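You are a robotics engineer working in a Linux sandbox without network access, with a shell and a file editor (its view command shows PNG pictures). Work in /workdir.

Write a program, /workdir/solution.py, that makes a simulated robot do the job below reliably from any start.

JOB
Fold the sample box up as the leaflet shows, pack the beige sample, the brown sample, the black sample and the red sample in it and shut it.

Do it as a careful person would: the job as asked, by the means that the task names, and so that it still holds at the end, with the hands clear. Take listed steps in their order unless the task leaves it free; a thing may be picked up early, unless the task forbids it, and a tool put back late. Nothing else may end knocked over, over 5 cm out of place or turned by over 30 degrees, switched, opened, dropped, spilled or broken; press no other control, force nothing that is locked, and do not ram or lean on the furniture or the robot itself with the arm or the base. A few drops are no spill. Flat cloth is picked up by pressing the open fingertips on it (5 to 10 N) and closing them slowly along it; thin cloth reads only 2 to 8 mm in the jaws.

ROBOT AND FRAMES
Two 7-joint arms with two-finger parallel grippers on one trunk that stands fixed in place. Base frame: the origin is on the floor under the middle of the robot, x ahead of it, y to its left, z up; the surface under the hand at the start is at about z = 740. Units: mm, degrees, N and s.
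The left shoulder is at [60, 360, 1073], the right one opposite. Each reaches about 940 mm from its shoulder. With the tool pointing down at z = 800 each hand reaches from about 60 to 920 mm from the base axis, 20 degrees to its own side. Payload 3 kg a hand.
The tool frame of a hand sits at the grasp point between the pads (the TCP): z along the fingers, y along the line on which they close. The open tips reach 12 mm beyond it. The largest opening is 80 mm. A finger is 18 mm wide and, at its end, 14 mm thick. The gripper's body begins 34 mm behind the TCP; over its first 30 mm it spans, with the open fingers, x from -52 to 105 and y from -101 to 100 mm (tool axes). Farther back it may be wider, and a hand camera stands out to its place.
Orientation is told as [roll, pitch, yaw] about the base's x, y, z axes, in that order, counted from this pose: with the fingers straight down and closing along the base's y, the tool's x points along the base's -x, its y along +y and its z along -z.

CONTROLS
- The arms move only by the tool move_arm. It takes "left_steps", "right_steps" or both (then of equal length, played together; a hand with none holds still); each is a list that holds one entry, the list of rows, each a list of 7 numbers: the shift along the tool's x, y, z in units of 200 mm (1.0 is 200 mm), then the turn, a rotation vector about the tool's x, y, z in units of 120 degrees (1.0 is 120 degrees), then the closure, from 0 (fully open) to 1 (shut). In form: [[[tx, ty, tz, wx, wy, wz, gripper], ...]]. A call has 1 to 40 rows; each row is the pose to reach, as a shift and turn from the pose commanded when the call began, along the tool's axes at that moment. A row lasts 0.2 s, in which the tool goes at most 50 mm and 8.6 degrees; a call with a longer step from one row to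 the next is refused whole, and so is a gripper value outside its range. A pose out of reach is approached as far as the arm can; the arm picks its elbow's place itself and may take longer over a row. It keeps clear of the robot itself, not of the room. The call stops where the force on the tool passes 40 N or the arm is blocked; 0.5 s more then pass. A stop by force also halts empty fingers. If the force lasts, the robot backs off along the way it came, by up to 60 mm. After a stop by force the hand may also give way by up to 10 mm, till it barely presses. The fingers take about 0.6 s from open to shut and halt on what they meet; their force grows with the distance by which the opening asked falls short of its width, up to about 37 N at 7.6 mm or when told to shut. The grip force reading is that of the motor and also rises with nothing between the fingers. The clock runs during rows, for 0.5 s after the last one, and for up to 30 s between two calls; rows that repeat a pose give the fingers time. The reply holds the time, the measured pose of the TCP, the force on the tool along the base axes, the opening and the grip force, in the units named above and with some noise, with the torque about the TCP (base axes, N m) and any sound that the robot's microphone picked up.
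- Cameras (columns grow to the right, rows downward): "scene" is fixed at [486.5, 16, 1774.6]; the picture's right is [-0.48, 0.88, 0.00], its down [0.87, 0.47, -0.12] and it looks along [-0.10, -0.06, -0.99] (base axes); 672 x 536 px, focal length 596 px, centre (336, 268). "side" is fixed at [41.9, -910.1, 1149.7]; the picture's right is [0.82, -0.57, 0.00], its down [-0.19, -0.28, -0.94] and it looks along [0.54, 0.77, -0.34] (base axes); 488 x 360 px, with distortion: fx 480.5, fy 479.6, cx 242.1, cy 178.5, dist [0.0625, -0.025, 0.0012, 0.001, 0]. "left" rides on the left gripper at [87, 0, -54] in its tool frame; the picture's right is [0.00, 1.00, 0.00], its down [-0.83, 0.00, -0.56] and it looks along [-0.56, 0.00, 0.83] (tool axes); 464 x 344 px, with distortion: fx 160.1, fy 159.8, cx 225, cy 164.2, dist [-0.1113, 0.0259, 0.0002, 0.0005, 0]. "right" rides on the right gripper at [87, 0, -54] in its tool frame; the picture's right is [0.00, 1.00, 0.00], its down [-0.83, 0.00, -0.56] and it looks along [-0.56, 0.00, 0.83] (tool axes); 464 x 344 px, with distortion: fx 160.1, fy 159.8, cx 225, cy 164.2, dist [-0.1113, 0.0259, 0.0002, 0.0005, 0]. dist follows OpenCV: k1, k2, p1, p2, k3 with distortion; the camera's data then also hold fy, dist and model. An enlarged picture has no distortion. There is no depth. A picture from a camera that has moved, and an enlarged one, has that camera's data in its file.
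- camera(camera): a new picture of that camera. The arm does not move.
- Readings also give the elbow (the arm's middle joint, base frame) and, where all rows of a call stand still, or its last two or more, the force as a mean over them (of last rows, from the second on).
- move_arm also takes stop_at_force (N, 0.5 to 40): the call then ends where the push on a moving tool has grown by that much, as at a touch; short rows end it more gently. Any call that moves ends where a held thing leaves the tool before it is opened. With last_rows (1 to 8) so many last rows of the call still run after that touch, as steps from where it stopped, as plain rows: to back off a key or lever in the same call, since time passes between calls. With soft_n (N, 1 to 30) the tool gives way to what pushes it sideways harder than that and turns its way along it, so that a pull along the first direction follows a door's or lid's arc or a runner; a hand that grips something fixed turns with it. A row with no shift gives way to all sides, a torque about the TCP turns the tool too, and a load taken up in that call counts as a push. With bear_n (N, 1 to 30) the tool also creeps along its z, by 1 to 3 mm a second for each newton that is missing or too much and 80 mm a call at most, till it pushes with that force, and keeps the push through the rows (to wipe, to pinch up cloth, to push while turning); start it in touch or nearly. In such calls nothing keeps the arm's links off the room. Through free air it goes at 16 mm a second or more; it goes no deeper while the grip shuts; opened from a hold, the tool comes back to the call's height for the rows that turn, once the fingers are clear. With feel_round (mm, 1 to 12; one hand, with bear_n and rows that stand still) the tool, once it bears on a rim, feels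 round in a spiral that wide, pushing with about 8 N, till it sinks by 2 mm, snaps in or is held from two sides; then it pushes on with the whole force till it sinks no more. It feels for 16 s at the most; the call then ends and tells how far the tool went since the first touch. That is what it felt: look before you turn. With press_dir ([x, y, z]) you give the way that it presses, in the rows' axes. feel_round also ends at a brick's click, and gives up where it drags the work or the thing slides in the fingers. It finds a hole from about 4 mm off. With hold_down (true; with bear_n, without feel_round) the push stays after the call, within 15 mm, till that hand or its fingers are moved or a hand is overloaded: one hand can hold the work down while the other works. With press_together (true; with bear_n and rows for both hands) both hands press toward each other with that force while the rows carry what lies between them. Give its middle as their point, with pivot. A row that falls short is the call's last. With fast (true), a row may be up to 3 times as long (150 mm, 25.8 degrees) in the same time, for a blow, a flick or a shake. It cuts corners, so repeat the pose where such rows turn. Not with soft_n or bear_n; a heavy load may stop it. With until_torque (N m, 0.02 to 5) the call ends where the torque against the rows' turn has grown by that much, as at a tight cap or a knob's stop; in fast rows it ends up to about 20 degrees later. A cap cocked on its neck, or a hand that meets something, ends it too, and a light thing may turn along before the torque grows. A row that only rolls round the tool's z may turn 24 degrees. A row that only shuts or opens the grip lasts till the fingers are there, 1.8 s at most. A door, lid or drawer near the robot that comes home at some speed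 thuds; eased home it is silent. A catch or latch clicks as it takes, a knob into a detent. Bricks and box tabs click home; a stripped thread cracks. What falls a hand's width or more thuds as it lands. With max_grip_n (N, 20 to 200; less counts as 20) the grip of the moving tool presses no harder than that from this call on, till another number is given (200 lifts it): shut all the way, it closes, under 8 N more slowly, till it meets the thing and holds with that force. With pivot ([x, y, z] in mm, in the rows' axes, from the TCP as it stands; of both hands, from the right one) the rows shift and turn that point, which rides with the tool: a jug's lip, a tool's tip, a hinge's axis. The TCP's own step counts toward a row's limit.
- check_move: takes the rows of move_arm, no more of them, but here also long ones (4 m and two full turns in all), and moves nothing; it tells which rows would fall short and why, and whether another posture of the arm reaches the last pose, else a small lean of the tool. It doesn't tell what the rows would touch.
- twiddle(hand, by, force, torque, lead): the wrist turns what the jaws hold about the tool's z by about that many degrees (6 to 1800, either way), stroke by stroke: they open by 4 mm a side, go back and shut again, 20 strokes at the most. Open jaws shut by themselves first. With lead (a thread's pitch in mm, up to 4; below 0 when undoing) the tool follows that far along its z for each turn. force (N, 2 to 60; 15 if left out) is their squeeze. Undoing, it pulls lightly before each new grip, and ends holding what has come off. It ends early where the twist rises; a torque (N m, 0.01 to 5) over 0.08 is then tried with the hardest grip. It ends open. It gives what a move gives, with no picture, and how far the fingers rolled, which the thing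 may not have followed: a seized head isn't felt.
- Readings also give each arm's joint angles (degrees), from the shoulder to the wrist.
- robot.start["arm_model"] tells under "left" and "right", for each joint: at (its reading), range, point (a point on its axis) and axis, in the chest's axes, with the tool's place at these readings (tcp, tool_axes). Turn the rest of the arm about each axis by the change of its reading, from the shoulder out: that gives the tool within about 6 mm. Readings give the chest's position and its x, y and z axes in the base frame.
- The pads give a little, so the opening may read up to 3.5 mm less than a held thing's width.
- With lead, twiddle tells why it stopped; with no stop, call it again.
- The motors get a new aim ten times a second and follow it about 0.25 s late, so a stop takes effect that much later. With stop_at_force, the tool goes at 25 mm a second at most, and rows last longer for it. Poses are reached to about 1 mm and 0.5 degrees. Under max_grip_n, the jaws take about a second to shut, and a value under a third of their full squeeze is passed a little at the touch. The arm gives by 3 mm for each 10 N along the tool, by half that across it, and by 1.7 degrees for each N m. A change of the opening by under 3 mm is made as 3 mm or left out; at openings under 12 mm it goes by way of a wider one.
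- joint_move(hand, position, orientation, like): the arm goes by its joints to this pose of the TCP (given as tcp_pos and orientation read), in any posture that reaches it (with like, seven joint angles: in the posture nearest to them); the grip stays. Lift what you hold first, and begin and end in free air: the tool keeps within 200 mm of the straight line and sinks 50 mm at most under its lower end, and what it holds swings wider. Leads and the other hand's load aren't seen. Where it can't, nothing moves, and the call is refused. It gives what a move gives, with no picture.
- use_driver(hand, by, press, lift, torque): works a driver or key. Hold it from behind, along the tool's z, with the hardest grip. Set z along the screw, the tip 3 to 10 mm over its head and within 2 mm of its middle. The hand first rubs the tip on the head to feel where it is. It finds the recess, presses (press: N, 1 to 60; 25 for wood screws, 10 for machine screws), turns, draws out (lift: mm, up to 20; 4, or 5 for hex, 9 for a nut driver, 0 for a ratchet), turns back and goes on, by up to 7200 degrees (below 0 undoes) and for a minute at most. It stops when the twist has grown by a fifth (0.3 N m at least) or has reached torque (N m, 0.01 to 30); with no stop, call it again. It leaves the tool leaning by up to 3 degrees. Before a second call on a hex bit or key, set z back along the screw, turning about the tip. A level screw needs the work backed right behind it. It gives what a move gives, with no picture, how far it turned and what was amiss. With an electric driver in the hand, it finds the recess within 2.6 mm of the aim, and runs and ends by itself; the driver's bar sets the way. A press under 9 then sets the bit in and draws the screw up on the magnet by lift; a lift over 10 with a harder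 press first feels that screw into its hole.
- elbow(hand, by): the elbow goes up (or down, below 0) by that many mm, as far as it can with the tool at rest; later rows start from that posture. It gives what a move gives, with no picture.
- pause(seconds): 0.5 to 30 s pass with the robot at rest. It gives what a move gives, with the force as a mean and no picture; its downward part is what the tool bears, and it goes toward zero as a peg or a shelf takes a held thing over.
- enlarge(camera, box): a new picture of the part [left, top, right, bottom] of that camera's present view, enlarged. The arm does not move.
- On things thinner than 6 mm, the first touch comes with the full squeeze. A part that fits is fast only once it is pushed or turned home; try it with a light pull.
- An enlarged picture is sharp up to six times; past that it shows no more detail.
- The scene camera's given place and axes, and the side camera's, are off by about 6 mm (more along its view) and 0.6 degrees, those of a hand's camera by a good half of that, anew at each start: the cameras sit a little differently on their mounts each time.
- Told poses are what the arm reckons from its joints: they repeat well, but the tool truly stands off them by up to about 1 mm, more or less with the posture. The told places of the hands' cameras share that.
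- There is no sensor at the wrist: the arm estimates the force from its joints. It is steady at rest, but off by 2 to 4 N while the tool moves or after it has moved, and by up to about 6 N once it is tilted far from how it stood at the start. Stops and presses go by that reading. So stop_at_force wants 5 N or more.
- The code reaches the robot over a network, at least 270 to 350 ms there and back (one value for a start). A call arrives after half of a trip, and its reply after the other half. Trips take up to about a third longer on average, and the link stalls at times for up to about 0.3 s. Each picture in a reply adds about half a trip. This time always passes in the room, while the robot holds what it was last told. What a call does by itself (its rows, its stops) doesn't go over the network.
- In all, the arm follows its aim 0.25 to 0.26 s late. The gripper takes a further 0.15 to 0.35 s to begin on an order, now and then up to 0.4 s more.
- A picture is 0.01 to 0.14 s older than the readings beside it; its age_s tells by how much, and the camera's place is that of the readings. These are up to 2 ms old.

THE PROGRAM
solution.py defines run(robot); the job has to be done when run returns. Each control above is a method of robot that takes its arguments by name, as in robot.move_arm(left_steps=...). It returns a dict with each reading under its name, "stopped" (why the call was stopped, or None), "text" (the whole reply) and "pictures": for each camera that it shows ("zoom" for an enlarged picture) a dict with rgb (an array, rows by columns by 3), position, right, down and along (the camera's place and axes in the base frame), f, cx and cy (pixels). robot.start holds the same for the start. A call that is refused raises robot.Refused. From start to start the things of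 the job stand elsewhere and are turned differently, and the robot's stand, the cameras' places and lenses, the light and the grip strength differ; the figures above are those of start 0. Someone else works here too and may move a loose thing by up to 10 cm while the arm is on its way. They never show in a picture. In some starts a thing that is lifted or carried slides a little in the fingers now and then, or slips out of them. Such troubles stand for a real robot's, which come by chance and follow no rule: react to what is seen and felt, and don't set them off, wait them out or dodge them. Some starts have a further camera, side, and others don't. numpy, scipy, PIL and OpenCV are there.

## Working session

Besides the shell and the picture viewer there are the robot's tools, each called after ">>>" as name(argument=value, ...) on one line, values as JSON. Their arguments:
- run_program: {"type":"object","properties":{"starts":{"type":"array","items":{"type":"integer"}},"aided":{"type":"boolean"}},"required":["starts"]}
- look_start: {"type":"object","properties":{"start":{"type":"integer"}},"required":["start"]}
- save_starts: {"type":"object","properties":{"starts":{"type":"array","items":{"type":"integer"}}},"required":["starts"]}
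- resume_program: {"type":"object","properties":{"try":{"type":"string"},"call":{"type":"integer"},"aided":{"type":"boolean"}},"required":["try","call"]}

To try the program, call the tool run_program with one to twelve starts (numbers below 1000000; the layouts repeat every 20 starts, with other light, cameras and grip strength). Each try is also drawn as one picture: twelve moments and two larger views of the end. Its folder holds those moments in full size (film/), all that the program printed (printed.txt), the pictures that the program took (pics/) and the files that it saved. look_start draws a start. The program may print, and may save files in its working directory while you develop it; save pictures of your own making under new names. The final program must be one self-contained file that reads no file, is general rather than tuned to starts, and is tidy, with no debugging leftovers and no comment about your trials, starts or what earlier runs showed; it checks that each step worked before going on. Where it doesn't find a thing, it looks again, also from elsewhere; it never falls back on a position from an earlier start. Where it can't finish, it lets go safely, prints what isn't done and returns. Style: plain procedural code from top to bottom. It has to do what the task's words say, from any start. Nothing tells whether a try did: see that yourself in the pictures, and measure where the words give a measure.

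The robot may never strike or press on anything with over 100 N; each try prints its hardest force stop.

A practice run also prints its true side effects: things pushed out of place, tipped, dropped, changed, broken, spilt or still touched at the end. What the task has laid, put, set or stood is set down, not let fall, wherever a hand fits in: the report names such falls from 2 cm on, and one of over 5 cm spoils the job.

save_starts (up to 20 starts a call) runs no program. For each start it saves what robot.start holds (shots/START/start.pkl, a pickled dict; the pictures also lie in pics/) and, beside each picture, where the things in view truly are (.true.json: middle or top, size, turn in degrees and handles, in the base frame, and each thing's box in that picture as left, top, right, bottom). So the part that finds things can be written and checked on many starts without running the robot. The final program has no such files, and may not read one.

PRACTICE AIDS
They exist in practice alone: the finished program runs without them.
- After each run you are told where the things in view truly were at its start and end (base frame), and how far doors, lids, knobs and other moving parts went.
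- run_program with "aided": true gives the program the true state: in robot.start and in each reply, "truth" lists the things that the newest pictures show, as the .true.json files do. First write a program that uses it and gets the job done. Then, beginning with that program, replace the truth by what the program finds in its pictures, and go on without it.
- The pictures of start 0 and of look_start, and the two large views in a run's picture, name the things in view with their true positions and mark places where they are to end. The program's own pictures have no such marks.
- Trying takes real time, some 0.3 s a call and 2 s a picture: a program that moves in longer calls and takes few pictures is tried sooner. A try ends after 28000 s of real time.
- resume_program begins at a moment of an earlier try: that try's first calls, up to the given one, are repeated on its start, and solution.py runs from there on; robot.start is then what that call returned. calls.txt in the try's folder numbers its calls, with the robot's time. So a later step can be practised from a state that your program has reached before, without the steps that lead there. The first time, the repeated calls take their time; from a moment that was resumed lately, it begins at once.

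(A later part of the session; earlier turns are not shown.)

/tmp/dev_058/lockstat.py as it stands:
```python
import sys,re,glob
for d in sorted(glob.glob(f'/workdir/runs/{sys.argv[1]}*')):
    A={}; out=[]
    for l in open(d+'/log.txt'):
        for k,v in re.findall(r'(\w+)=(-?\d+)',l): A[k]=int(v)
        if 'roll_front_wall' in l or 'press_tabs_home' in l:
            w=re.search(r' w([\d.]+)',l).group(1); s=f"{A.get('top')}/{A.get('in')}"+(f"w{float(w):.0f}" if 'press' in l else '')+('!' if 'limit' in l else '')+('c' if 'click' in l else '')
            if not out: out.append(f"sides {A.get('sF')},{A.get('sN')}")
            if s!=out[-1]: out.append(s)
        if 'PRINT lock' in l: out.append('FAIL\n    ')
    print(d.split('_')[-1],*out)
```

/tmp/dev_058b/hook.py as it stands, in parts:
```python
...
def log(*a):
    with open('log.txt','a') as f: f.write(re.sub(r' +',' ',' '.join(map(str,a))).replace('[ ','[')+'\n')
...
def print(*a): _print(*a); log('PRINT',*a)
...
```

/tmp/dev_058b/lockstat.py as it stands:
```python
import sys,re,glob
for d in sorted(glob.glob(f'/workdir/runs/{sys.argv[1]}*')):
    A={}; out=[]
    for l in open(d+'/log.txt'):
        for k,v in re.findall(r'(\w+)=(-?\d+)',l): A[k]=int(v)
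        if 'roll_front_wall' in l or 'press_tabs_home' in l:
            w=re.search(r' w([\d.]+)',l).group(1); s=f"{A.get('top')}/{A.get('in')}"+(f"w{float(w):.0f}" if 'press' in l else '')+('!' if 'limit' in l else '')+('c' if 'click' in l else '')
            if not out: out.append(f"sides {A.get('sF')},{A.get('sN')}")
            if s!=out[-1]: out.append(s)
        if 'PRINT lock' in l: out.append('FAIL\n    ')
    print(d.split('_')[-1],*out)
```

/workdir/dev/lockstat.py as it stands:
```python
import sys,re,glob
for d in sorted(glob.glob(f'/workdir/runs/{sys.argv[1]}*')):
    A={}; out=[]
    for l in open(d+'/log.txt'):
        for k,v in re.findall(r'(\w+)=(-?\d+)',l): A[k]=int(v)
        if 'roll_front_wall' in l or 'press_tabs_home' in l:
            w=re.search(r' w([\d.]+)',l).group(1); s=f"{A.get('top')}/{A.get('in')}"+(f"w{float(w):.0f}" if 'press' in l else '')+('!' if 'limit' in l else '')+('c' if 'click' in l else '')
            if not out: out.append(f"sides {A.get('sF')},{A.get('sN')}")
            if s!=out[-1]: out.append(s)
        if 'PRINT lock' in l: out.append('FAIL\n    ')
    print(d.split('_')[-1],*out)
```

```bash
cd /workdir; cp -r dev /tmp/dev_059; python3 dev/lockstat.py 059; grep -B12 -A3 "PRINT lock" runs/059_start32/log.txt | cut -c1-170; sed -n '/==== stage 4/,/==== stage 5/p' runs/059_start31/log.txt | cut -c1-170 | head -52
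```

```text
start21 sides 87,88 20/7 50/14 76/104w9 79/101w10 85/95w10c
start23 sides 85,88 21/8 48/16 71/109w9 78/103w10 83/96w10c
start24 sides 85,88 7/20 39/29 70/110w9 74/98w16! 70/110w9 70/110w10 73/99w16 70/111w9 70/111w10 74/106w10 80/99w16 80/99w9c 80/99w9 80/99w10 83/99w10
start25 sides 88,89 5/26 36/40 70/110w9 76/104w9 80/100w9!c
start27 sides 87,86 21/9 51/16 83/83w19 83/85w19 70/108w12 70/108w9 72/108w9 76/104w10 90/90w10c
start29 sides 87,90 10/18 38/25 71/109w9 76/104w10 84/97w10c
start30 sides 86,88 12/14 42/24 71/109w9 87/93w10c
start31 sides 88,88 9/23 41/34 81/84w18 71/109w11 81/100w9c 81/100w9
start32 FAIL
     23/10 49/20 72/97w15 72/99w15 71/109w11 80/100w9c 80/100w9 80/100w10 87/93w10
start34 sides 87,89 12/22 40/32 71/109w9 76/104w9 76/104w9! 82/97w16c
start36 sides 88,89 23/7 49/15 71/109w9 71/109w9! 71/109w16 71/109w9 71/102w14 71/102w16 68/112w9 68/108w11 72/99w17 72/110w9! 72/110w9 75/106w10 82/98w10c
start37 sides 85,90 21/8 48/16 71/109w9 77/103w10 83/97w10c
[181] straighten_sides:1068 349.1 L[-69.9 52.4 32.9] F[-2 1 2] w36.0 rF[-3 -2 28] | sN=87 box[2.1 -0.9 -0.3] 
[182] straighten_sides:1069 351.1 L[-83.9 52.8 89.6] F[0 0 1] w36.0 rF[-2 -2 28] | box[2.2 -0.9 -0.4] 
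[183] straighten_sides:1067 353.1 L[94.6 51.5 33.2] F[0 -1 2] w36.0 rF[-3 -1 28] | box[2.1 -0.8 -0.3] 
[184] straighten_sides:1068 355.4 L[71.1 52. 33.2] F[3 0 2] w36.1 rF[-3 -2 28] | sF=92 box[2. -0.9 -0.3] 
[185] straighten_sides:1069 357.3 L[84.7 52.1 90.4] F[-1 2 0] w36.0 rF[-2 -2 28] | sF=89 box[2.2 -0.8 -0.4] 
[186] lock_front_wall:1152 joint 360.2 L[44.9 169.8 130.5] F[1 -1 1] w36.0 q[-49 46 74 126 -51 58 60] rF[-2 -2 28] | box[2.3 -0.7 -0.5] 
[187] lock_front_wall:1152 361.7 L[45.6 169.9 129.9] F[0 -1 1] w0.0 rF[-3 -2 28] | box[2.3 -0.7 -0.5] 
OUT inner wall true 0.4
[189] touch_table:988 364.7 L[45.7 204.1 3.3] F[0 1 2] w0.0 rF[-1 0 27] | box[2.1 -0.5 -0.3] 
[190] touch_table:990 367.0 L[45.2 205.2 1.4] F[1 0 1] w0.0 rF[-1 0 28] | box[2.1 -0.5 -0.3] | 7 (left hand): touch
[191] raise_front_wall:1094 368.6 L[46.6 195.6 1.4] F[0 5 5] w6.6 rF[-1 -1 4] | box[2.4 -4.4 -0.5] | 5 (left hand): passed its limit at 40 N 
[192] press_down:258 370.3 R[2.6 -102.1 4.5] F[-4 -6 29] w79.6 | box[2.2 -5.9 -0.5] 
PRINT lock the front wall: stopped in row 5 (left hand): the force on the tool passed its limit at 40 N (the readings are from after the stop); the commanded pose is now 
[193] withdraw:268 371.6 L[50. 194.9 41.4] F[0 0 0] w0.0 rF[-3 -6 28] | box[2.2 -5.9 -0.5] 
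[194] withdraw:273 373.5 L[11.1 287.1 130.2] F[1 -1 1] w0.0 rF[-5 -7 30] | box[2.3 -5.9 -0.5] 
[195] withdraw:268 374.8 R[-3.9 -102. 34.5] F[-1 -1 4] w79.6 | box[1.5 -6.5 -0.5] 
==== stage 4 call 217
[218] withdraw:268 420.3 L[56. 77.7 112.7] F[-1 2 0] w32.5 rF[0 0 28] | sN=90 
[219] withdraw:273 422.3 L[23.9 292.5 130.3] F[1 1 0] w32.5 rF[-1 -2 28] | 
[220] withdraw:268 423.5 R[-7.6 -102.8 33.5] F[1 2 1] w80.1 | 
[221] withdraw:273 426.3 R[11.2 -397.2 131.1] F[0 2 3] w80.1 | 
[222] hold_down:962 joint 429.4 R[20.6 -267.8 80. ] F[0 2 2] w80.1 q[-83 54 73 147 -65 39 -48] | 
[223] hold_down:962 431.4 R[20.5 -267.9 80.1] F[0 2 2] w0.0 | 
[224] LOC r [450.8 -22.3 0.9] err [0.1 0.3 -0.1] hits 120 0.93
[225] hold_down:964 433.5 R[19.4 -268.5 9.1] F[-1 2 1] w0.0 | 
[226] hold_down:966 435.3 R[19.9 -268.4 5. ] F[-8 -2 27] w0.0 | 
[227] press_down:258 436.9 R[19.9 -268.3 5. ] F[-7 -2 28] w0.0 | 
[228] press_down:258 438.6 R[19.9 -268.4 5. ] F[-1 4 28] w0.0 | 
[229] inspect:978 joint 441.4 L[-0.2 -110. 150. ] F[1 2 0] w32.5 q[-12 56 72 110 -61 56 -4] rF[0 4 28] | 
[230] inspect:978 443.0 L[0.1 -109.8 150.4] F[1 2 0] w0.0 rF[-1 4 28] | 
[231] LOC l [450.9 -24.7 1.2] err [0.1 -2.3 0.1] hits 101 0.83
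[232] crease:1016 joint 445.1 L[-141.7 -215.8 99.7] F[1 0 1] w0.0 q[9 63 67 105 -69 56 15] rF[-1 3 28] | box[-0.1 2.3 -0.1] 
[233] touch_table:988 447.1 L[-141.3 -216.3 4.8] F[1 1 0] w0.0 rF[-1 4 28] | box[-0.1 2.3 -0.1] 
[234] touch_table:990 450.1 L[-141.1 -215.6 -2.6] F[0 1 0] w0.0 rF[-1 4 28] | box[-0.1 2.3 -0.1] 
[235] crease:1021 453.1 L[-116.8 -215.4 24.4] F[0 1 0] w0.0 rF[-1 4 28] | box[-0.1 2.3 -0.1] 
[236] crease:1023 455.3 L[-138.7 -216. 3.1] F[1 1 0] w0.0 rF[-1 4 28] | box[-0.1 2.3 -0.1] 
[237] crease:1026 457.6 L[-130. -215.6 10.8] F[0 1 0] w0.0 rF[2 4 27] | box[2.4 2.1 -0.4] | 7 (left hand): touch
PRINT fold the near wing: the finger did not get under the panel
[238] withdraw:268 458.8 L[-130.4 -210.6 50.4] F[0 2 0] w0.0 rF[2 3 27] | box[2.4 2.1 -0.4] 
[239] withdraw:273 463.2 L[24.2 292.1 129.3] F[0 0 1] w0.0 rF[2 3 28] | box[2.3 2.1 -0.4] 
[240] withdraw:268 464.4 R[16.6 -278.8 33. ] F[0 2 0] w0.0 | box[2. 1.1 -0.6] 
[241] withdraw:273 466.4 R[10.5 -392.5 131.3] F[0 2 0] w0.0 | box[1.8 1. -0.6] 
[242] hold_down:962 joint 468.2 R[20.5 -267.9 79.5] F[-1 2 1] w0.0 q[-84 54 73 147 -65 39 -47] | box[2. 1.1 -0.6] 
[243] LOC r [453.2 -23. 0.4] err [0.3 0.5 -0.2] hits 83 1.00
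[244] hold_down:964 470.3 R[19.7 -268.1 9.9] F[-1 2 0] w0.0 | 
[245] hold_down:966 472.1 R[19.7 -268. 4.8] F[-7 0 30] w0.0 | 
[246] press_down:258 473.7 R[19.7 -268. 4.8] F[-6 0 27] w0.0 | 
[247] press_down:258 475.3 R[19.8 -268. 4.8] F[-2 1 29] w0.0 | 
[248] inspect:978 joint 479.2 L[0.2 -109.3 149.7] F[1 3 0] w0.0 q[-11 54 70 110 -59 55 -5] rF[-2 1 29] | 
[249] LOC l [452.6 -26. 0.7] err [-0.2 -2.3 0.1] hits 60 0.73 hits 60 0.73
[250] crease:1016 joint 481.4 L[-141.9 -215.7 99.3] F[1 2 1] w0.0 q[9 64 68 104 -69 56 14] rF[-1 3 28] | box[0.2 2.3 -0.1] 
[251] touch_table:988 483.4 L[-140.5 -216.6 4.6] F[1 1 1] w0.0 rF[-2 2 29] | box[0.2 2.3 -0.1] 
[252] touch_table:990 486.4 L[-141.6 -215.4 -2.3] F[1 1 0] w0.0 rF[-2 2 29] | box[0.2 2.3 -0.1] 
[253] crease:1021 489.4 L[-116.8 -215.4 24.6] F[0 3 2] w0.0 rF[-2 2 29] | box[0.2 2.3 -0.1] 
[254] crease:1023 491.6 L[-138.2 -215.7 3. ] F[1 1 -1] w0.0 rF[-2 2 29] | box[0.2 2.3 -0.1] 
[255] crease:1026 493.8 L[-121.2 -216. 16. ] F[1 1 0] w0.0 rF[0 2 29] | box[1.8 2.5 -0.2] 
[256] crease:1028 495.8 L[-101.8 -216.1 29.1] F[0 1 1] w0.0 rF[0 1 29] | box[1.8 2.5 -0.2] 
[257] crease:1029 498.0 L[-69.2 -215.6 13.3] F[0 1 1] w0.0 rF[0 2 29] | box[1.8 2.5 -0.2] 
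[258] crease:1030 pause 504.8 lF[0 2 1] rF[0 1 29] | box[1.8 2.5 -0.2] 
[259] crease:1032 507.6 L[-117.9 -215.1 99.8] F[2 2 -1] w0.0 rF[0 1 29] | box[1.8 2.5 -0.2] 
[260] inspect:978 joint 509.2 L[-0.5 -109.8 150.1] F[0 1 1] w0.0 q[-11 56 71 110 -60 56 -4] rF[-1 0 29] | box[1.8 2.5 -0.2] 
[261] LOC l [454.1 -25.7 0.4] err [-0.2 -2.2 -0.1] hits 60 0.75 hits 60 0.75
OUT wing- true 1.2
PRINT fold the near wing: the finger missed the panel
[262] withdraw:273 512.6 L[16.5 294.4 151. ] F[0 1 0] w0.0 rF[-1 0 29] | box[-0.1 2.2 0.2] 
[263] withdraw:268 513.9 R[16.7 -277.5 33. ] F[0 1 0] w0.0 | 
[264] withdraw:273 515.9 R[13.3 -390.6 131. ] F[1 2 0] w0.0 | 
[265] hold_down:962 joint 518.4 R[19.5 -268.8 80.4] F[0 0 -1] w0.0 q[-84 54 74 147 -66 39 -47] | 
```

```bash
cd /workdir; cat > /tmp/st.py <<'E'
import re,glob,sys,numpy as np
for d in sorted(glob.glob(f'/workdir/runs/{sys.argv[1]}*')):
    L={'l':[],'r':[]}; see=[]; empty=0
    for l in open(d+'/log.txt'):
        m=re.search(r'LOC (.) \[.*?\] err \[(.*?)\] hits (\d+) ([\d.]+)',l)
        if m and int(m.group(3))>20: L[m.group(1)].append([*map(float,m.group(2).split()),float(m.group(4))])
        if ' SEE' in l:
            e=re.findall(r'e\[(.*?)\]',l); empty+=not e
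            if len(e)==1: see.append(np.hypot(*map(float,e[0].split()[:2])))
    o=d.split('_')[-1]
    for h in 'lr':
        a=np.array(L[h]); o+=f' | {h} med {np.round(np.median(a[:,:3],0),1)} max {np.abs(a[:,:2]).max():.1f} share {a[:,3].min():.2f}'
    print(o,f'| see max {max(see):.1f} empty {empty}')
E
python3 /tmp/st.py 059
```

```text
start21 | l med [ 1.7 -1.   0.2] max 2.1 share 0.75 | r med [ 1.2 -1.5 -0.3] max 2.6 share 0.88 | see max 3.6 empty 0
start23 | l med [ 0.2 -0.8 -0.4] max 2.0 share 0.75 | r med [ 0.6 -1.  -0.1] max 2.3 share 0.82 | see max 1.4 empty 0
start24 | l med [ 0.8 -1.6 -0.5] max 2.8 share 0.72 | r med [-0.1 -1.4 -0.4] max 1.6 share 0.91 | see max 2.5 empty 0
start25 | l med [-0.  -0.8  0.1] max 2.8 share 0.76 | r med [ 0.9 -1.2  0.1] max 2.6 share 0.88 | see max 1.3 empty 0
start27 | l med [-0.4 -0.8 -0.1] max 1.5 share 0.77 | r med [-2.1  0.7 -0.2] max 3.0 share 0.80 | see max 2.8 empty 0
start29 | l med [-0.6 -1.4  0.2] max 2.5 share 0.73 | r med [-0.4 -0.9  0.2] max 2.7 share 0.89 | see max 1.8 empty 0
start30 | l med [ 0.9 -0.7 -0.3] max 2.4 share 0.78 | r med [ 1.8 -0.6 -0.4] max 2.6 share 0.78 | see max 1.9 empty 1
start31 | l med [-0.1 -1.5 -0.1] max 2.6 share 0.73 | r med [-0.4 -0.1 -0.1] max 1.9 share 0.86 | see max 1.8 empty 0
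start32 | l med [-1.8  0.2  0.3] max 3.6 share 0.78 | r med [-0.7 -1.8  0.2] max 2.9 share 0.54 | see max 3.5 empty 0
start34 | l med [-0.2 -1.6  0. ] max 2.8 share 0.78 | r med [-0.4 -0.5 -0. ] max 1.1 share 0.87 | see max 2.0 empty 0
start36 | l med [-0.3  0.6  0. ] max 1.3 share 0.77 | r med [ 1.2 -0.  -0.2] max 1.9 share 0.67 | see max 2.0 empty 0
start37 | l med [-0.8  0.2  0.3] max 1.9 share 0.78 | r med [-1.3  0.8  0.2] max 2.5 share 0.95 | see max 2.5 empty 1
```

```bash
cd /workdir; ls; ls dev; wc -l dev/p*.py; cat dev/build.sh; cat dev/p0_head.py
```

```text
__pycache__
dev
pics
runs
shots
solution.py
start0
build.sh
chk.py
dry.py
e1.py
e2.py
e3.py
e4_shut.py
e5.py
e6.py
e7.py
hook.py
kin.py
lib.py
lockstat.py
mk.sh
model.py
off.py
ov.py
p0_head.py
p1_motion.py
p2_vision.py
p2b_things.py
p3_job.py
pol.py
res.sh
st1.py
sum.sh
swings.py
tops.py
view.py
   99 dev/p0_head.py
  195 dev/p1_motion.py
  252 dev/p2_vision.py
  138 dev/p2b_things.py
  710 dev/p3_job.py
   24 dev/pol.py
 1418 total
#!/bin/bash
# build.sh            -> final solution.py
# build.sh dev [first last [state.pkl]] -> with the logging hook
cd /workdir; cat dev/p0_head.py dev/p1_motion.py dev/p2_vision.py dev/p2b_things.py dev/p3_job.py > /tmp/main.py
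if [ "$1" = dev ]; then
  (cat /tmp/main.py; echo "FIRST,LAST=${2:-0},${3:-99}"; if [ -n "$4" ]; then echo "STATE='$(gzip -c $4 | base64 -w0)'"; else echo "STATE=None"; fi; cat dev/hook.py $5) > solution.py
else cp /tmp/main.py solution.py; fi
python3 -m py_compile solution.py && wc -l solution.py
"""Fold the sample box, pack the four samples in it and shut it.

Places on the box are given in its own frame: the origin lies on the table under the middle of its
floor, Y points to the front wall (the robot's left) and X away from the robot.  Lengths are in mm,
angles in degrees.  A hand's pose is (TCP position, tool axes, opening) in the base frame.
"""
from types import SimpleNamespace

import cv2
import numpy as np
from scipy.optimize import least_squares, linear_sum_assignment
from scipy.spatial.transform import Rotation

HANDS = ("left", "right")
COLOURS = ("beige", "brown", "black", "red")
TABLE = 740.0
UP = np.array([0.0, 0.0, 1.0])
FINGERS_DOWN = np.diag([-1.0, 1.0, -1.0])
SHOULDER = {"left": np.array([60.0, 360.0]), "right": np.array([60.0, -360.0])}
SAMPLE = (66.0, 45.0, 18.0)
CARD = 2.6
TRAY = (-86.6, -80.0), (86.6, 78.0)
HOLD_FORCE = 28.0
GRIP_HEIGHT = 4.0
HAND_OUTLINE = [(-106, 0, 0), (55, 0, 0), (-32, -103, 0), (32, -103, 0), (-32, 103, 0), (32, 103, 0)]
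WORK_X, WORK_Y = 520.0, -20.0
BASE = (0.0, 0.0, 0.0)

# The panels of the blank, parents first: parent, a point on the hinge, the way the panel points
# from its hinge, and its outline.  A name ending in + or - is the far or the near one of a pair.
PANELS = {}
for name, parent, hinge, way, half in (
        ("floor", None, (0, 0), (0, 1), [(86.6, -81.6), (86.6, 81.6)]),
        ("front wall", "floor", (0, 81.6), (0, 1), [(88.2, 81.6), (88.2, 128.5)]),
        ("wall top", "front wall", (0, 128.5), (0, 1), [(84, 128.5), (84, 135.3)]),
        ("inner wall", "wall top", (0, 135.3), (0, 1), [(83.5, 135.3), (80.3, 180.4)]),
        ("back wall", "floor", (0, -81.6), (0, -1), [(86.2, -128.6), (86.2, -81.6)]),
        ("lid", "back wall", (0, -128.6), (0, -1), [(81.8, -281.7), (81.8, -128.6)]),
        ("flap", "lid", (0, -281.7), (0, -1), [(65.3, -319.8), (77, -281.7)])):
    PANELS[name] = (parent, hinge, way, half + [(-x, y) for x, y in half[::-1]])
for sign, end in ((1, "+"), (-1, "-")):
    for name, parent, hinge, way, outline in (
            ("side", "floor", (86.6, 0), (1, 0), [(86.6, -78.2), (133.4, -78.2), (133.4, 78.2), (86.6, 78.2)]),
            ("back ear", "side" + end, (0, -78.2), (0, -1),
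             [(89.7, -132), (121, -132), (131.3, -112.5), (131.3, -78.2), (89.7, -78.2)]),
            ("front ear", "side" + end, (0, 78.2), (0, 1),
             [(89.7, 78.2), (131.3, 78.2), (131.3, 118), (121, 137.8), (89.7, 137.8)]),
            ("tab", "inner wall", (0, 180.4), (0, 1), [(30, 180.4), (64, 180.4), (62, 183.6), (32, 183.6)]),
            ("wing", "lid", (81.8, 0), (1, 0),
             [(81.8, -275), (120.3, -258.5), (120.3, -176.5), (112.5, -160.5), (103, -146.5), (93, -137.5),
              (81.8, -134)])):
        PANELS[name + end] = (parent, (sign * hinge[0], hinge[1]), (sign * way[0], way[1]),
                              [(sign * x, y) for x, y in outline][::sign])

# What the program knows at the moment; run() fills it in.
S = SimpleNamespace()


class Hitch(Exception):
    """A step went wrong; it may be tried again."""


class Lost(Hitch):
    """The box is not where it was looked for."""


class GiveUp(Exception):
    """A step failed and could not be put right."""


def sin(degrees):
    return np.sin(np.radians(degrees))


def cos(degrees):
    return np.cos(np.radians(degrees))


def turn(axis, degrees):
    return Rotation.from_rotvec(np.radians(degrees) * np.asarray(axis, float)).as_matrix()


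def wrap(degrees, lowest=-180.0, span=360.0):
    return (degrees - lowest) % span + lowest


def place(points, frame):
    """Points of a frame (x, y, yaw) that lies on the table, in the base frame."""
    return np.asarray(points, float) @ turn(UP, frame[2]).T + [frame[0], frame[1], TABLE]


def within(points, frame):
    """Points of the base frame, in a frame (x, y, yaw) that lies on the table."""
    return (np.asarray(points, float) - [frame[0], frame[1], TABLE]) @ turn(UP, frame[2])


def grid(xs, ys, z=0.0):
    x, y = np.meshgrid(xs, ys, indexing="ij")
    return np.stack([x, y, np.full(x.shape, float(z))], -1)
```

```bash
cd /workdir; cat dev/p1_motion.py
```

```text
# ---------------------------------------------------------------- moving the hands

def lean(yaw, to_front=0.0, to_far=0.0):
    """A hand that points down, turned by yaw (at 0 it closes along Y, its camera toward -X), with its
    wrist leaning toward +Y and toward +X."""
    return turn([1, 0, 0], -to_front) @ turn([0, 1, 0], to_far) @ turn(UP, yaw)


def at(tip, attitude, opening=0.0, frame=None):
    """The pose that has the middle of the fingertips at a point of the box's frame, or of another."""
    frame = S.box if frame is None else frame
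    axes = turn(UP, frame[2]) @ attitude @ FINGERS_DOWN
    return place(tip, frame) - 12 * axes[:, 2], axes, opening


def measured(hand, reading=None):
    reading = reading or S.reading
    axes = Rotation.from_euler("xyz", reading[hand + "_orientation"], degrees=True).as_matrix() @ FINGERS_DOWN
    return np.array(reading[hand + "_tcp_pos"], float), axes, reading[hand + "_gripper_width"]


def tip_of(hand):
    position, axes, _ = measured(hand)
    return within(position + 12 * axes[:, 2], S.box)


def width(hand):
    return S.reading[hand + "_gripper_width"]


def force(hand):
    return np.array(S.reading[hand + "_ft_force"], float)


def aim_where_it_is(hand):
    S.aim[hand] = (*measured(hand)[:2], S.aim[hand][2])


def shifted(hand, by=(0, 0, 0), opening=None):
    position, axes, now = S.aim[hand]
    return position + by, axes, now if opening is None else opening


def raised(hand, height, opening=None):
    """The hand's pose, lifted till its tips are at least that high."""
    return shifted(hand, UP * max(0.0, TABLE + height + 12 - S.aim[hand][0][2]), opening)


def turn_between(a, b):
    return Rotation.from_matrix(a[1].T @ b[1]).as_rotvec(degrees=True)


def play(ways, step=45.0, rest=0, may_stop=False, **options):
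    """Takes each named hand through its poses, in rows of at most step mm, and keeps it at the last one
    for rest rows.  Returns why the robot stopped, if it did; a stop that wasn't asked for is a hitch."""
    ways = {hand: [S.aim[hand], *(way if isinstance(way, list) else [way])] for hand, way in ways.items()}
    rows = {hand: [] for hand in ways}
    for leg in range(1, max(map(len, ways.values()))):
        ends = {hand: (way[min(leg, len(way)) - 1], way[min(leg, len(way) - 1)]) for hand, way in ways.items()}
        count = int(np.ceil(max(max(np.linalg.norm(b[0] - a[0]) / step, np.linalg.norm(turn_between(a, b)) / 8, 1)
                                for a, b in ends.values())))
        for hand, (a, b) in ends.items():
            rows[hand] += [(a[0] + (b[0] - a[0]) * share, a[1] @ turn(turn_between(a, b), share),
                            a[2] + (b[2] - a[2]) * share) for share in np.arange(1, count + 1) / count]
    for hand in ways:
        rows[hand] += rows[hand][-1:] * rest
        S.holds.pop(hand, None)
    for first in range(0, len(rows[hand]), 40):
        steps = {hand + "_steps": [[[*map(float, (row[0] - S.aim[hand][0]) @ S.aim[hand][1] / 200),
                                     *map(float, turn_between(S.aim[hand], row) / 120),
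                                     float(np.clip(1 - row[2] / 80, 0, 1))] for row in rows[hand][first:first + 40]]]
                 for hand in ways}
        S.reading = S.robot.move_arm(**steps, **options)
        stopped = S.reading["stopped"]
        S.clicks += S.reading["text"].count("click")
        for hand in ways:
            S.aim[hand] = rows[hand][first:first + 40][-1]
            if "out of reach" in S.reading["text"] and np.linalg.norm(measured(hand)[0] - S.aim[hand][0]) > 12:
                stopped = stopped or f"the {hand} hand does not reach"
            if stopped or "bear_n" in options:
                aim_where_it_is(hand)
        if stopped:
            break
    if stopped and "passed its limit" in stopped:
        for hand in HANDS:
            aim_where_it_is(hand)
        for hand, spot in list(S.holds.items()):
            press_down(hand, spot)
    if stopped and not may_stop:
        raise Hitch(stopped)
    return stopped


def move(hand, way, step=45.0, **options):
    return play({hand: way}, step, **options)


def move_both(left, right, step=45.0, **options):
    return play({"left": left, "right": right}, step, **options)


def feel(hand, way, step, newtons):
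    """A move that ends at a touch; tells whether it did."""
    return bool(move(hand, way, step, may_stop=True, stop_at_force=newtons))


def push_through(hand, poses, step, rest):
    """Reaches one pose after the other, going on where snapping card has stopped the robot."""
    for pose in poses:
        if all(move(hand, pose, step, rest=rest, may_stop=True) for _ in range(3)):
            raise Hitch("the hand is blocked")


def settle(hand, way, step=45.0):
    """A move that ends at rest in free air, where the reading can correct the aim."""
    move(hand, way, step, rest=2)
    aim_where_it_is(hand)


def wait(seconds):
    S.reading = S.robot.pause(seconds=seconds)


def set_opening(hand, opening):
    move(hand, shifted(hand, opening=opening))


def swing(hand, pose, flare=100, droop=35):
    """Goes to a pose in free air by the joints, into a posture with the upper arm flared outward and
    drooping by about these angles, or straight there if the robot finds no such way."""
    position, axes, opening = pose
    mirror = -1 if hand == "left" else 1
    out = position[:2] - SHOULDER[hand]
    bearing = mirror * np.degrees(np.arctan2(out[1], out[0]))
    yaw = wrap(mirror * np.degrees(np.arctan2(-axes[1, 0], -axes[0, 0])), -110)
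    for flare in (flare, flare - 40, flare - 80):
        posture = [bearing - 0.7 * flare, droop, flare, 120, -0.7 * flare, droop, bearing - yaw + 0.6 * flare]
        try:
            S.reading = S.robot.joint_move(
                hand=hand, position=[float(v) for v in position], like=[float(v) for v in posture],
                orientation=Rotation.from_matrix(axes @ FINGERS_DOWN).as_euler("xyz", degrees=True).tolist())
            break
        except S.robot.Refused:
            continue
    else:
        move(hand, pose, rest=2)
    aim_where_it_is(hand)
    if S.reading["stopped"]:
        raise Hitch(S.reading["stopped"])
    if abs(opening - S.aim[hand][2]) > 1:
        set_opening(hand, opening)


def press_down(hand, spot, ease=(0, 0, 0)):
    """Bears on the card and keeps that push while the other hand works."""
    down = (-UP @ S.aim[hand][1]).tolist()
    move(hand, shifted(hand, ease), rest=3, bear_n=HOLD_FORCE, hold_down=True, press_dir=down)
    S.holds[hand] = spot


def withdraw(hand):
    """Takes a hand off the work and to its waiting place on its own side."""
    if 2 < width(hand) < 25 and S.aim[hand][2] < 1:
        set_opening(hand, 34)
    height = 230 if "lid" in S.springy else 130
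    if tip_of(hand)[2] < height - 30:
        move(hand, shifted(hand, -40 * S.aim[hand][1][:, 2]), rest=1, may_stop=True)
        aim_where_it_is(hand)
    position, axes, opening = raised(hand, height)
    waiting = np.array([np.clip(S.box[0], 470, 560), 270 if hand == "left" else -420, position[2]])
    if np.linalg.norm(waiting - S.aim[hand][0]) > 15:
        move(hand, [(position, axes, opening), (waiting, axes, opening)], may_stop=True)
        aim_where_it_is(hand)


def withdraw_both():
    """The hand that holds the card goes last; that is the left one, unless the right one presses on it."""
    for hand in HANDS if "right" in S.holds else HANDS[::-1]:
        withdraw(hand)


def attempt(what, step, *arguments, tries=3):
    """Runs a step till it works, clearing the hands after each hitch."""
    for _ in range(tries):
        try:
            return step(*arguments)
        except Hitch as hitch:
            print(f"{what}: {hitch}")
            withdraw_both()
            if isinstance(hitch, Lost):
                locate_from_above()
                withdraw("left")
    raise GiveUp(f"could not {what}")
```

```bash
cd /workdir; sed -n 1,330p dev/p3_job.py
```

```text
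# ---------------------------------------------------------------- getting ready

def survey():
    """Finds the blank and the table from high up, with both hands' cameras."""
    views = []
    for x, tilt in ((620, 0), (470, 20)):
        move_both(at([x, 200, 335], lean(0, 0, tilt), 80, BASE), at([x, -200, 335], lean(0, 0, tilt), 80, BASE), rest=2)
        views += [look(hand) for hand in HANDS]
    S.tint = {hand: table_tint([view for view in views if view.hand == hand]) for hand in HANDS}
    fits = [fit_box([view], search_box(view, (520, -150, 0), 300, np.arange(-60, 61, 3))) for view in views]
    fit = max(fits, key=lambda fit: fit.hits)
    if fit.hits < 60:
        raise Hitch("the blank was not seen")
    S.box = fit.frame
    map_table(views)
    return views


def calibrate_cameras():
    """Looks at the blank from two heights, with the hands turned two ways, which shows how the cameras sit."""
    def station(hand, height):
        return at([x, y + (120 if hand == "left" else -200), height], lean(yaws[hand]), 80, BASE)

    x, y = np.clip(S.box[0], 450, 640), np.clip(S.box[1], -270, -60)
    views = []
    for yaws in ({"right": 90, "left": -90}, {"right": 180, "left": 0}):
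        for hand in yaws:
            swing(hand, station(hand, 200))
        for height in (70, 200):
            play({hand: station(hand, height) for hand in HANDS}, rest=2)
            views += [look(hand) for hand in HANDS]
    start = fit_box(views[-1:], search_box(views[-1], S.box, 130, S.box[2] + np.arange(-39, 40, 3)))
    fit = fit_box(views, start.frame, cameras=HANDS, reaches=(12, 7, 4, 2, 2))
    if fit.share < 0.7:
        S.camera_error = {hand: np.zeros(6) for hand in HANDS}
        raise Hitch("the views of the blank do not agree")
    S.box = fit.frame


def look_for_samples(wanted, views=()):
    """Looks from one place after another till the wanted samples are seen."""
    missing = set(wanted) - (see_samples(views, (570, 110), 400, 2) if views else set())
    for x, y, yaw in ((580, 200, 0), (480, 160, -180), (580, 260, -90), (680, 120, 0), (560, -40, 0), (440, 0, -180)):
        if not missing:
            return
        move("left", raised("left", 290))
        swing("left", at([x, y, 290], lean(yaw), 80, BASE))
        missing -= see_samples([look("left")], (x, y), 330, 2)
    if missing:
        raise GiveUp(f"could not find the {' and '.join(sorted(missing))} sample")


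def work_place():
    """The box's place for folding: square, between the arms, on the table and clear of the leaflet."""
    hands_reach = [(232, -90, 0), (232, -20, 0), (215, -270, 0), (215, -200, 0), (195, 130, 0), (140, 190, 0)]
    chosen = None
    for x in range(350, 670, 5):
        frame = np.array([x, np.interp(x, (360, 410), (0, WORK_Y)), 0.0])
        gap = room(S.to_leaflet, place(hands_reach, frame)).min()
        if chosen is not None and gap < np.interp(x, (380, 420), (4, 14)):
            break
        chosen = frame
        if x >= WORK_X and room(S.to_edge, frame) > 170 or x >= 600 and room(S.to_edge, frame) > 115:
            break
    return chosen


def rectangle_gap(points, frame, low, high):
    """How far points of the base frame lie outside a rectangle that is given in another frame."""
    local = within(points, frame)[..., :2]
    beyond = np.maximum(np.subtract(low, local), local - high)
    return np.linalg.norm(np.maximum(beyond, 0), axis=-1) + np.minimum(beyond.max(-1), 0)


def out_of_the_way(points):
    """By how much samples at these points keep clear of the blank's way, the folding and the leaflet."""
    gaps = [rectangle_gap(points, S.box + share * (S.work - S.box), (-140, -325), (140, 190)) - 55
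            for share in np.linspace(0, 1, 9)]
    gaps += [rectangle_gap(points, S.work, (-180, -360), (180, 240)) - 45, room(S.to_leaflet, points) - 120,
             740 - np.linalg.norm(points[..., :2] - SHOULDER["left"], axis=-1)]
    return np.min(gaps, axis=0)


def leaflet_gap(start, end):
    """How near the straight way between two points comes to the leaflet."""
    start, end = np.asarray(start)[..., :2], np.asarray(end)[..., :2]
    return np.min([room(S.to_leaflet, start + share * (end - start)) for share in np.linspace(0, 1, 12)], axis=0)


def best_grip(colour, lengthwise_only):
    """The grip on a sample that leaves the hand most room: (frame, lean, opening, sample's width, room).
    For a sample far from the shoulder or close to it, the wrist leans toward a middling reach."""
    x, y, yaw = S.samples[colour]
    half = np.array(SAMPLE[:2]) / 2
    out = np.array([x, y]) - SHOULDER["left"]
    reach = np.linalg.norm(out)
    grips = []
    for quarter in (90, 270) if lengthwise_only else (0, 90, 180, 270):
        frame = np.array([x, y, wrap(yaw + quarter, -225)])
        span = SAMPLE[0] if quarter % 180 else SAMPLE[1]
        opening = min(80, span + 20)
        outward = out @ [cos(frame[2]), sin(frame[2])] / reach
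        tilt = 0.0 if 300 < reach < 760 else -18.0 if (outward > 0) == (reach > 500) else 30.0
        wrist = reach + 207 * sin(tilt) * outward
        fingers = place([(u, s * (opening / 2 + v), 0) for u in (-10, 0, 10) for v in (0, 7, 15)
                         for s in (1, -1)], frame)
        body = place(np.add(HAND_OUTLINE, [tilt, 0, 0]), frame)
        gaps = [rectangle_gap(fingers, other, -half, half).min() for name, other in S.samples.items() if name != colour]
        gaps += [room(S.to_leaflet, body).min() - 5, 785 - wrist, wrist - 280, 15]
        if S.bends["front wall"]:
            gaps.append(np.abs(rectangle_gap(fingers, S.box, *TRAY)).min() - 4)
        grips.append((min(gaps) - abs(frame[2] + 45) / 40, (frame, tilt, opening, span, min(gaps))))
    return max(grips, key=lambda grip: grip[0])[1]


def hover(frame, tilt, opening, height):
    """Brings the left hand over a sample.  From afar it swings there above whatever is in the way, and comes
    to a sample near the shoulder from further out."""
    pose = at([0, 0, height], lean(0, 0, tilt), opening, frame)
    if np.linalg.norm(pose[0] - S.aim["left"][0]) > 130 or np.linalg.norm(turn_between(pose, S.aim["left"])) > 40:
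        travel = 120 if leaflet_gap(S.aim["left"][0], frame) > 170 else 290
        out = frame[:2] - SHOULDER["left"]
        further = frame + [*out * max(0, 400 / np.linalg.norm(out) - 1), 0]
        move("left", raised("left", travel))
        swing("left", at([0, 0, travel], lean(0, 0, tilt), opening, further))
    settle("left", pose)


def take(colour, lengthwise_only):
    """Picks a sample up with the left hand and returns the grip, or None if it can't be taken squarely by its ends
    when that is asked."""
    for count in range(6):
        frame, tilt, opening, span, gap = best_grip(colour, lengthwise_only)
        if lengthwise_only and (gap < 2 or tilt):
            return None
        hover(frame, tilt, opening, 40 if count else 90)
        before = S.samples[colour]
        if colour not in see_samples([look("left")], frame[:2], 160, 1):
            look_for_samples([colour])
        if count and np.linalg.norm(S.samples[colour][:2] - before[:2]) < 4:
            break
    frame, tilt, opening, span, gap = best_grip(colour, lengthwise_only)
    hover(frame, tilt, opening, 30)
    low = GRIP_HEIGHT + 9 * abs(sin(tilt))
    if not lower(at([0, 0, low], lean(0, 0, tilt), opening, frame)):
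        raise Hitch(f"the fingers came down on something at the {colour} sample")
    set_opening("left", 0)
    if abs(width("left") - span + 1) > 4:
        set_opening("left", 80)
        raise Hitch(f"the {colour} sample is not between the fingers")
    return frame, tilt, opening, span


def lower(pose):
    """Lowers the left hand till it touches something; tells whether it came within 3 mm of the pose."""
    for _ in range(4):
        before = measured("left")[0][2]
        if not feel("left", pose, 5, 7) or measured("left")[0][2] - pose[0][2] < 3:
            return True
        if before - measured("left")[0][2] < 1:
            break
    return False


def check_hold(colour, span):
    """If the sample is lost, the fingers open and that is a hitch."""
    if abs(width("left") - span + 1) > 5:
        set_opening("left", 80)
        S.samples[colour][:2] = S.aim["left"][0][:2]
        raise Hitch("the sample slipped out of the fingers")


def carry(colour, way, span):
    """Carries the held sample along a way."""
    stopped = move("left", way, 25, rest=1, may_stop=True)
    check_hold(colour, span)
    if stopped:
        move("left", [raised("left", 75), (way[-1][0] + 45 * UP, *way[-1][1:]), way[-1]], 25, rest=1, may_stop=True)
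        check_hold(colour, span)


def at_the_tray(frame):
    """Whether a sample there has to be lifted over the walls to get away."""
    return S.bends["front wall"] and rectangle_gap([*frame[:2], TABLE], S.box, *TRAY) < 45


def put_aside(colour, grip):
    """Sets the held sample down on the nearest free spot that is out of the way."""
    frame, tilt, opening, span = grip
    spots = grid(np.arange(300, 820, 10), np.arange(100, 480, 10), TABLE).reshape(-1, 3)
    margins = [out_of_the_way(spots), room(S.to_edge, spots) - 55,
               np.linalg.norm(spots[:, :2] - SHOULDER["left"], axis=1) - 380,
               leaflet_gap(frame, spots) - min(120, room(S.to_leaflet, frame)) + 10]
    margins += [np.linalg.norm(spots[:, :2] - other[:2], axis=1) - 100 for name, other in S.samples.items()
                if name != colour]
    value = np.minimum(np.min(margins, axis=0), 10) - np.linalg.norm(spots[:, :2] - frame[:2], axis=1) / 50
    spot = np.array([*spots[value.argmax(), :2], frame[2]])
    low = GRIP_HEIGHT + 9 * abs(sin(tilt))
    height = low + (70 if at_the_tray(S.aim["left"][0]) else 25)
    carry(colour, [raised("left", height), at([0, 0, height], lean(0, 0, tilt), 0, spot)], span)
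    lower(at([0, 0, low - 1], lean(0, 0, tilt), 0, spot))
    set_opening("left", opening)
    S.samples[colour] = np.array([*spot[:2], S.samples[colour][2]])
    move("left", raised("left", 60))


def park(colour):
    put_aside(colour, take(colour, False))


def clear_the_way():
    """Parks the samples that lie in the way, those first that the fingers have most room at."""
    for _ in range(8):
        in_the_way = [colour for colour, (x, y, _) in S.samples.items() if out_of_the_way(np.array([x, y, TABLE])) < -8]
        if not in_the_way:
            return
        colour = max(in_the_way, key=lambda colour: min(best_grip(colour, False)[4], 8) + S.samples[colour][1] / 100)
        attempt(f"move the {colour} sample aside", park, colour)


def slide_blank():
    """Slides the blank to the work place under a fingertip of each hand."""
    def pads(frame, height):
        poses = {}
        for hand, y, outward in (("left", 40, 12), ("right", -220, -12)):
            far = np.linalg.norm(place([0, y, 0], start)[:2] - SHOULDER[hand]) > 690
            poses[hand] = at([0, y, height], turn(UP, -frame[2]) @ lean(0, outward, -15 if far else 15), 0, frame)
        return poses

    start = S.box
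    withdraw_both()
    for hand in ("right", "left"):
        swing(hand, pads(start, 110)[hand])
    for _ in range(14):
        locate("right")
        off = S.work - S.box
        if abs(off[0]) < 6 and abs(off[1]) < 10 and abs(off[2]) < 2:
            return
        start = S.box
        play(pads(start, 14), rest=1)
        play(pads(start, 3.5), 4)
        count = int((np.linalg.norm(off[:2]) + 3.5 * abs(off[2])) / 12) + 2
        frames = [start + off * share for share in np.arange(1, count + 1) / count]
        play({hand: [pads(frame, 3.5)[hand] for frame in frames] for hand in HANDS}, rest=1, may_stop=True, bear_n=12)
        S.box = min(frames, key=lambda frame: sum(np.linalg.norm(pose[0] - S.aim[hand][0])
                                                  for hand, pose in pads(frame, 3.5).items()))
        move_both(raised("left", 110), raised("right", 110), rest=1)
        for hand in HANDS:
            aim_where_it_is(hand)
    raise Hitch("the blank does not follow the fingers")


# ---------------------------------------------------------------- folding

# Where a hand holds the card down, the Y and height from which it looks beforehand, and from where the
# other hand, which works, looks at the card.
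ON_FRONT = SimpleNamespace(hand="left", point=(0, 95), attitude=lean(0, 0, 10), opening=80, lookout=(95, 130),
                           worker="right", viewpoint=((0, -200, 150), lean(90)))
ON_BACK = SimpleNamespace(hand="right", point=(0, -100), attitude=lean(180, 0, -10), opening=80, lookout=(-100, 130),
                          worker="left", viewpoint=((0, 115, 130), lean(-90)))
ON_LID_END = SimpleNamespace(hand="right", point=(20, -268), attitude=lean(90, -17), opening=0, lookout=(-268, 80),
                             worker="left", viewpoint=((0, -110, 150), lean(-90, 8)))
ON_LID = SimpleNamespace(hand="left", point=(0, -165), attitude=lean(-90, 15), opening=0, lookout=(60, 130),
                         worker="right", viewpoint=((40, -280, 140), lean(90, -8)))


def hold_down(spot):
    """Has one hand press on the flat card, unless it does so already."""
    def fingers(height):
        return at([*spot.point, height], spot.attitude, spot.opening)

    hand = spot.hand
    if S.holds.get(hand) is spot:
        return
    withdraw_both()
    swing(hand, at([spot.point[0], *spot.lookout], spot.attitude, spot.opening))
    locate(hand)
    settle(hand, [fingers(spot.lookout[1] - 30), fingers(9.5)])
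    before = force(hand)
    move(hand, fingers(4 - 0.3 * HOLD_FORCE), 3, may_stop=True)
    press_down(hand, spot)
    sideways = (force(hand) - before) * [1, 1, 0]
    if np.linalg.norm(sideways) > 3:
        press_down(hand, spot, 0.3 * sideways)


def inspect(spot, opening=0):
    """With the card held down at a spot, the other hand looks where the box is; returns the view."""
    hold_down(spot)
    pose = at(*spot.viewpoint, opening)
    if np.linalg.norm(pose[0] - S.aim[spot.worker][0]) > 15:
        swing(spot.worker, pose)
    view = locate(spot.worker)
    if np.linalg.norm(tip_of(spot.hand)[:2] - spot.point) > 9:
        raise Hitch("the card has moved under the holding hand")
    return view


def touch_table(hand, pose_at):
    """The height at which the fingertips meet the table, felt for along pose_at(height); beyond the
    table's edge, the height at which they would."""
    settle(hand, [pose_at(height) for height in (70, 10, 4)])
    for _ in range(3):
        if not feel(hand, pose_at(-2.5), 0.7, 5):
            break
        touch = (measured(hand)[0] - pose_at(0)[0])[2]
        if touch < 2:
            return touch
    return 1.2


def crease(spot, name, along, attitude, top, seconds, rest, attitude_over=None):
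    """Folds a panel with the back of the closed fingers: lifts it by its edge, gets under it, bends it
    over to top and waits there, so that it springs back to about rest."""
    _, hinge, way, outline = PANELS[name]
    way = np.array([*way, 0.0])
    root = np.array([*hinge, 0.0]) + along * (1 - np.abs(way) - UP)
    depth = max((np.array([*corner, 0.0]) - root) @ way for corner in outline)
    attitude_over = attitude if attitude_over is None else attitude_over

    def finger(out, height, attitude=attitude):
        back = attitude[:, 1] * np.sign(attitude[:, 1] @ way)
        return at(root + out * way + height * UP + 14 * back, attitude)

    def arc(radius, angles, attitude=attitude):
        return [finger(radius * cos(angle), radius * sin(angle) + table, attitude) for angle in angles]

    hand = spot.worker
```

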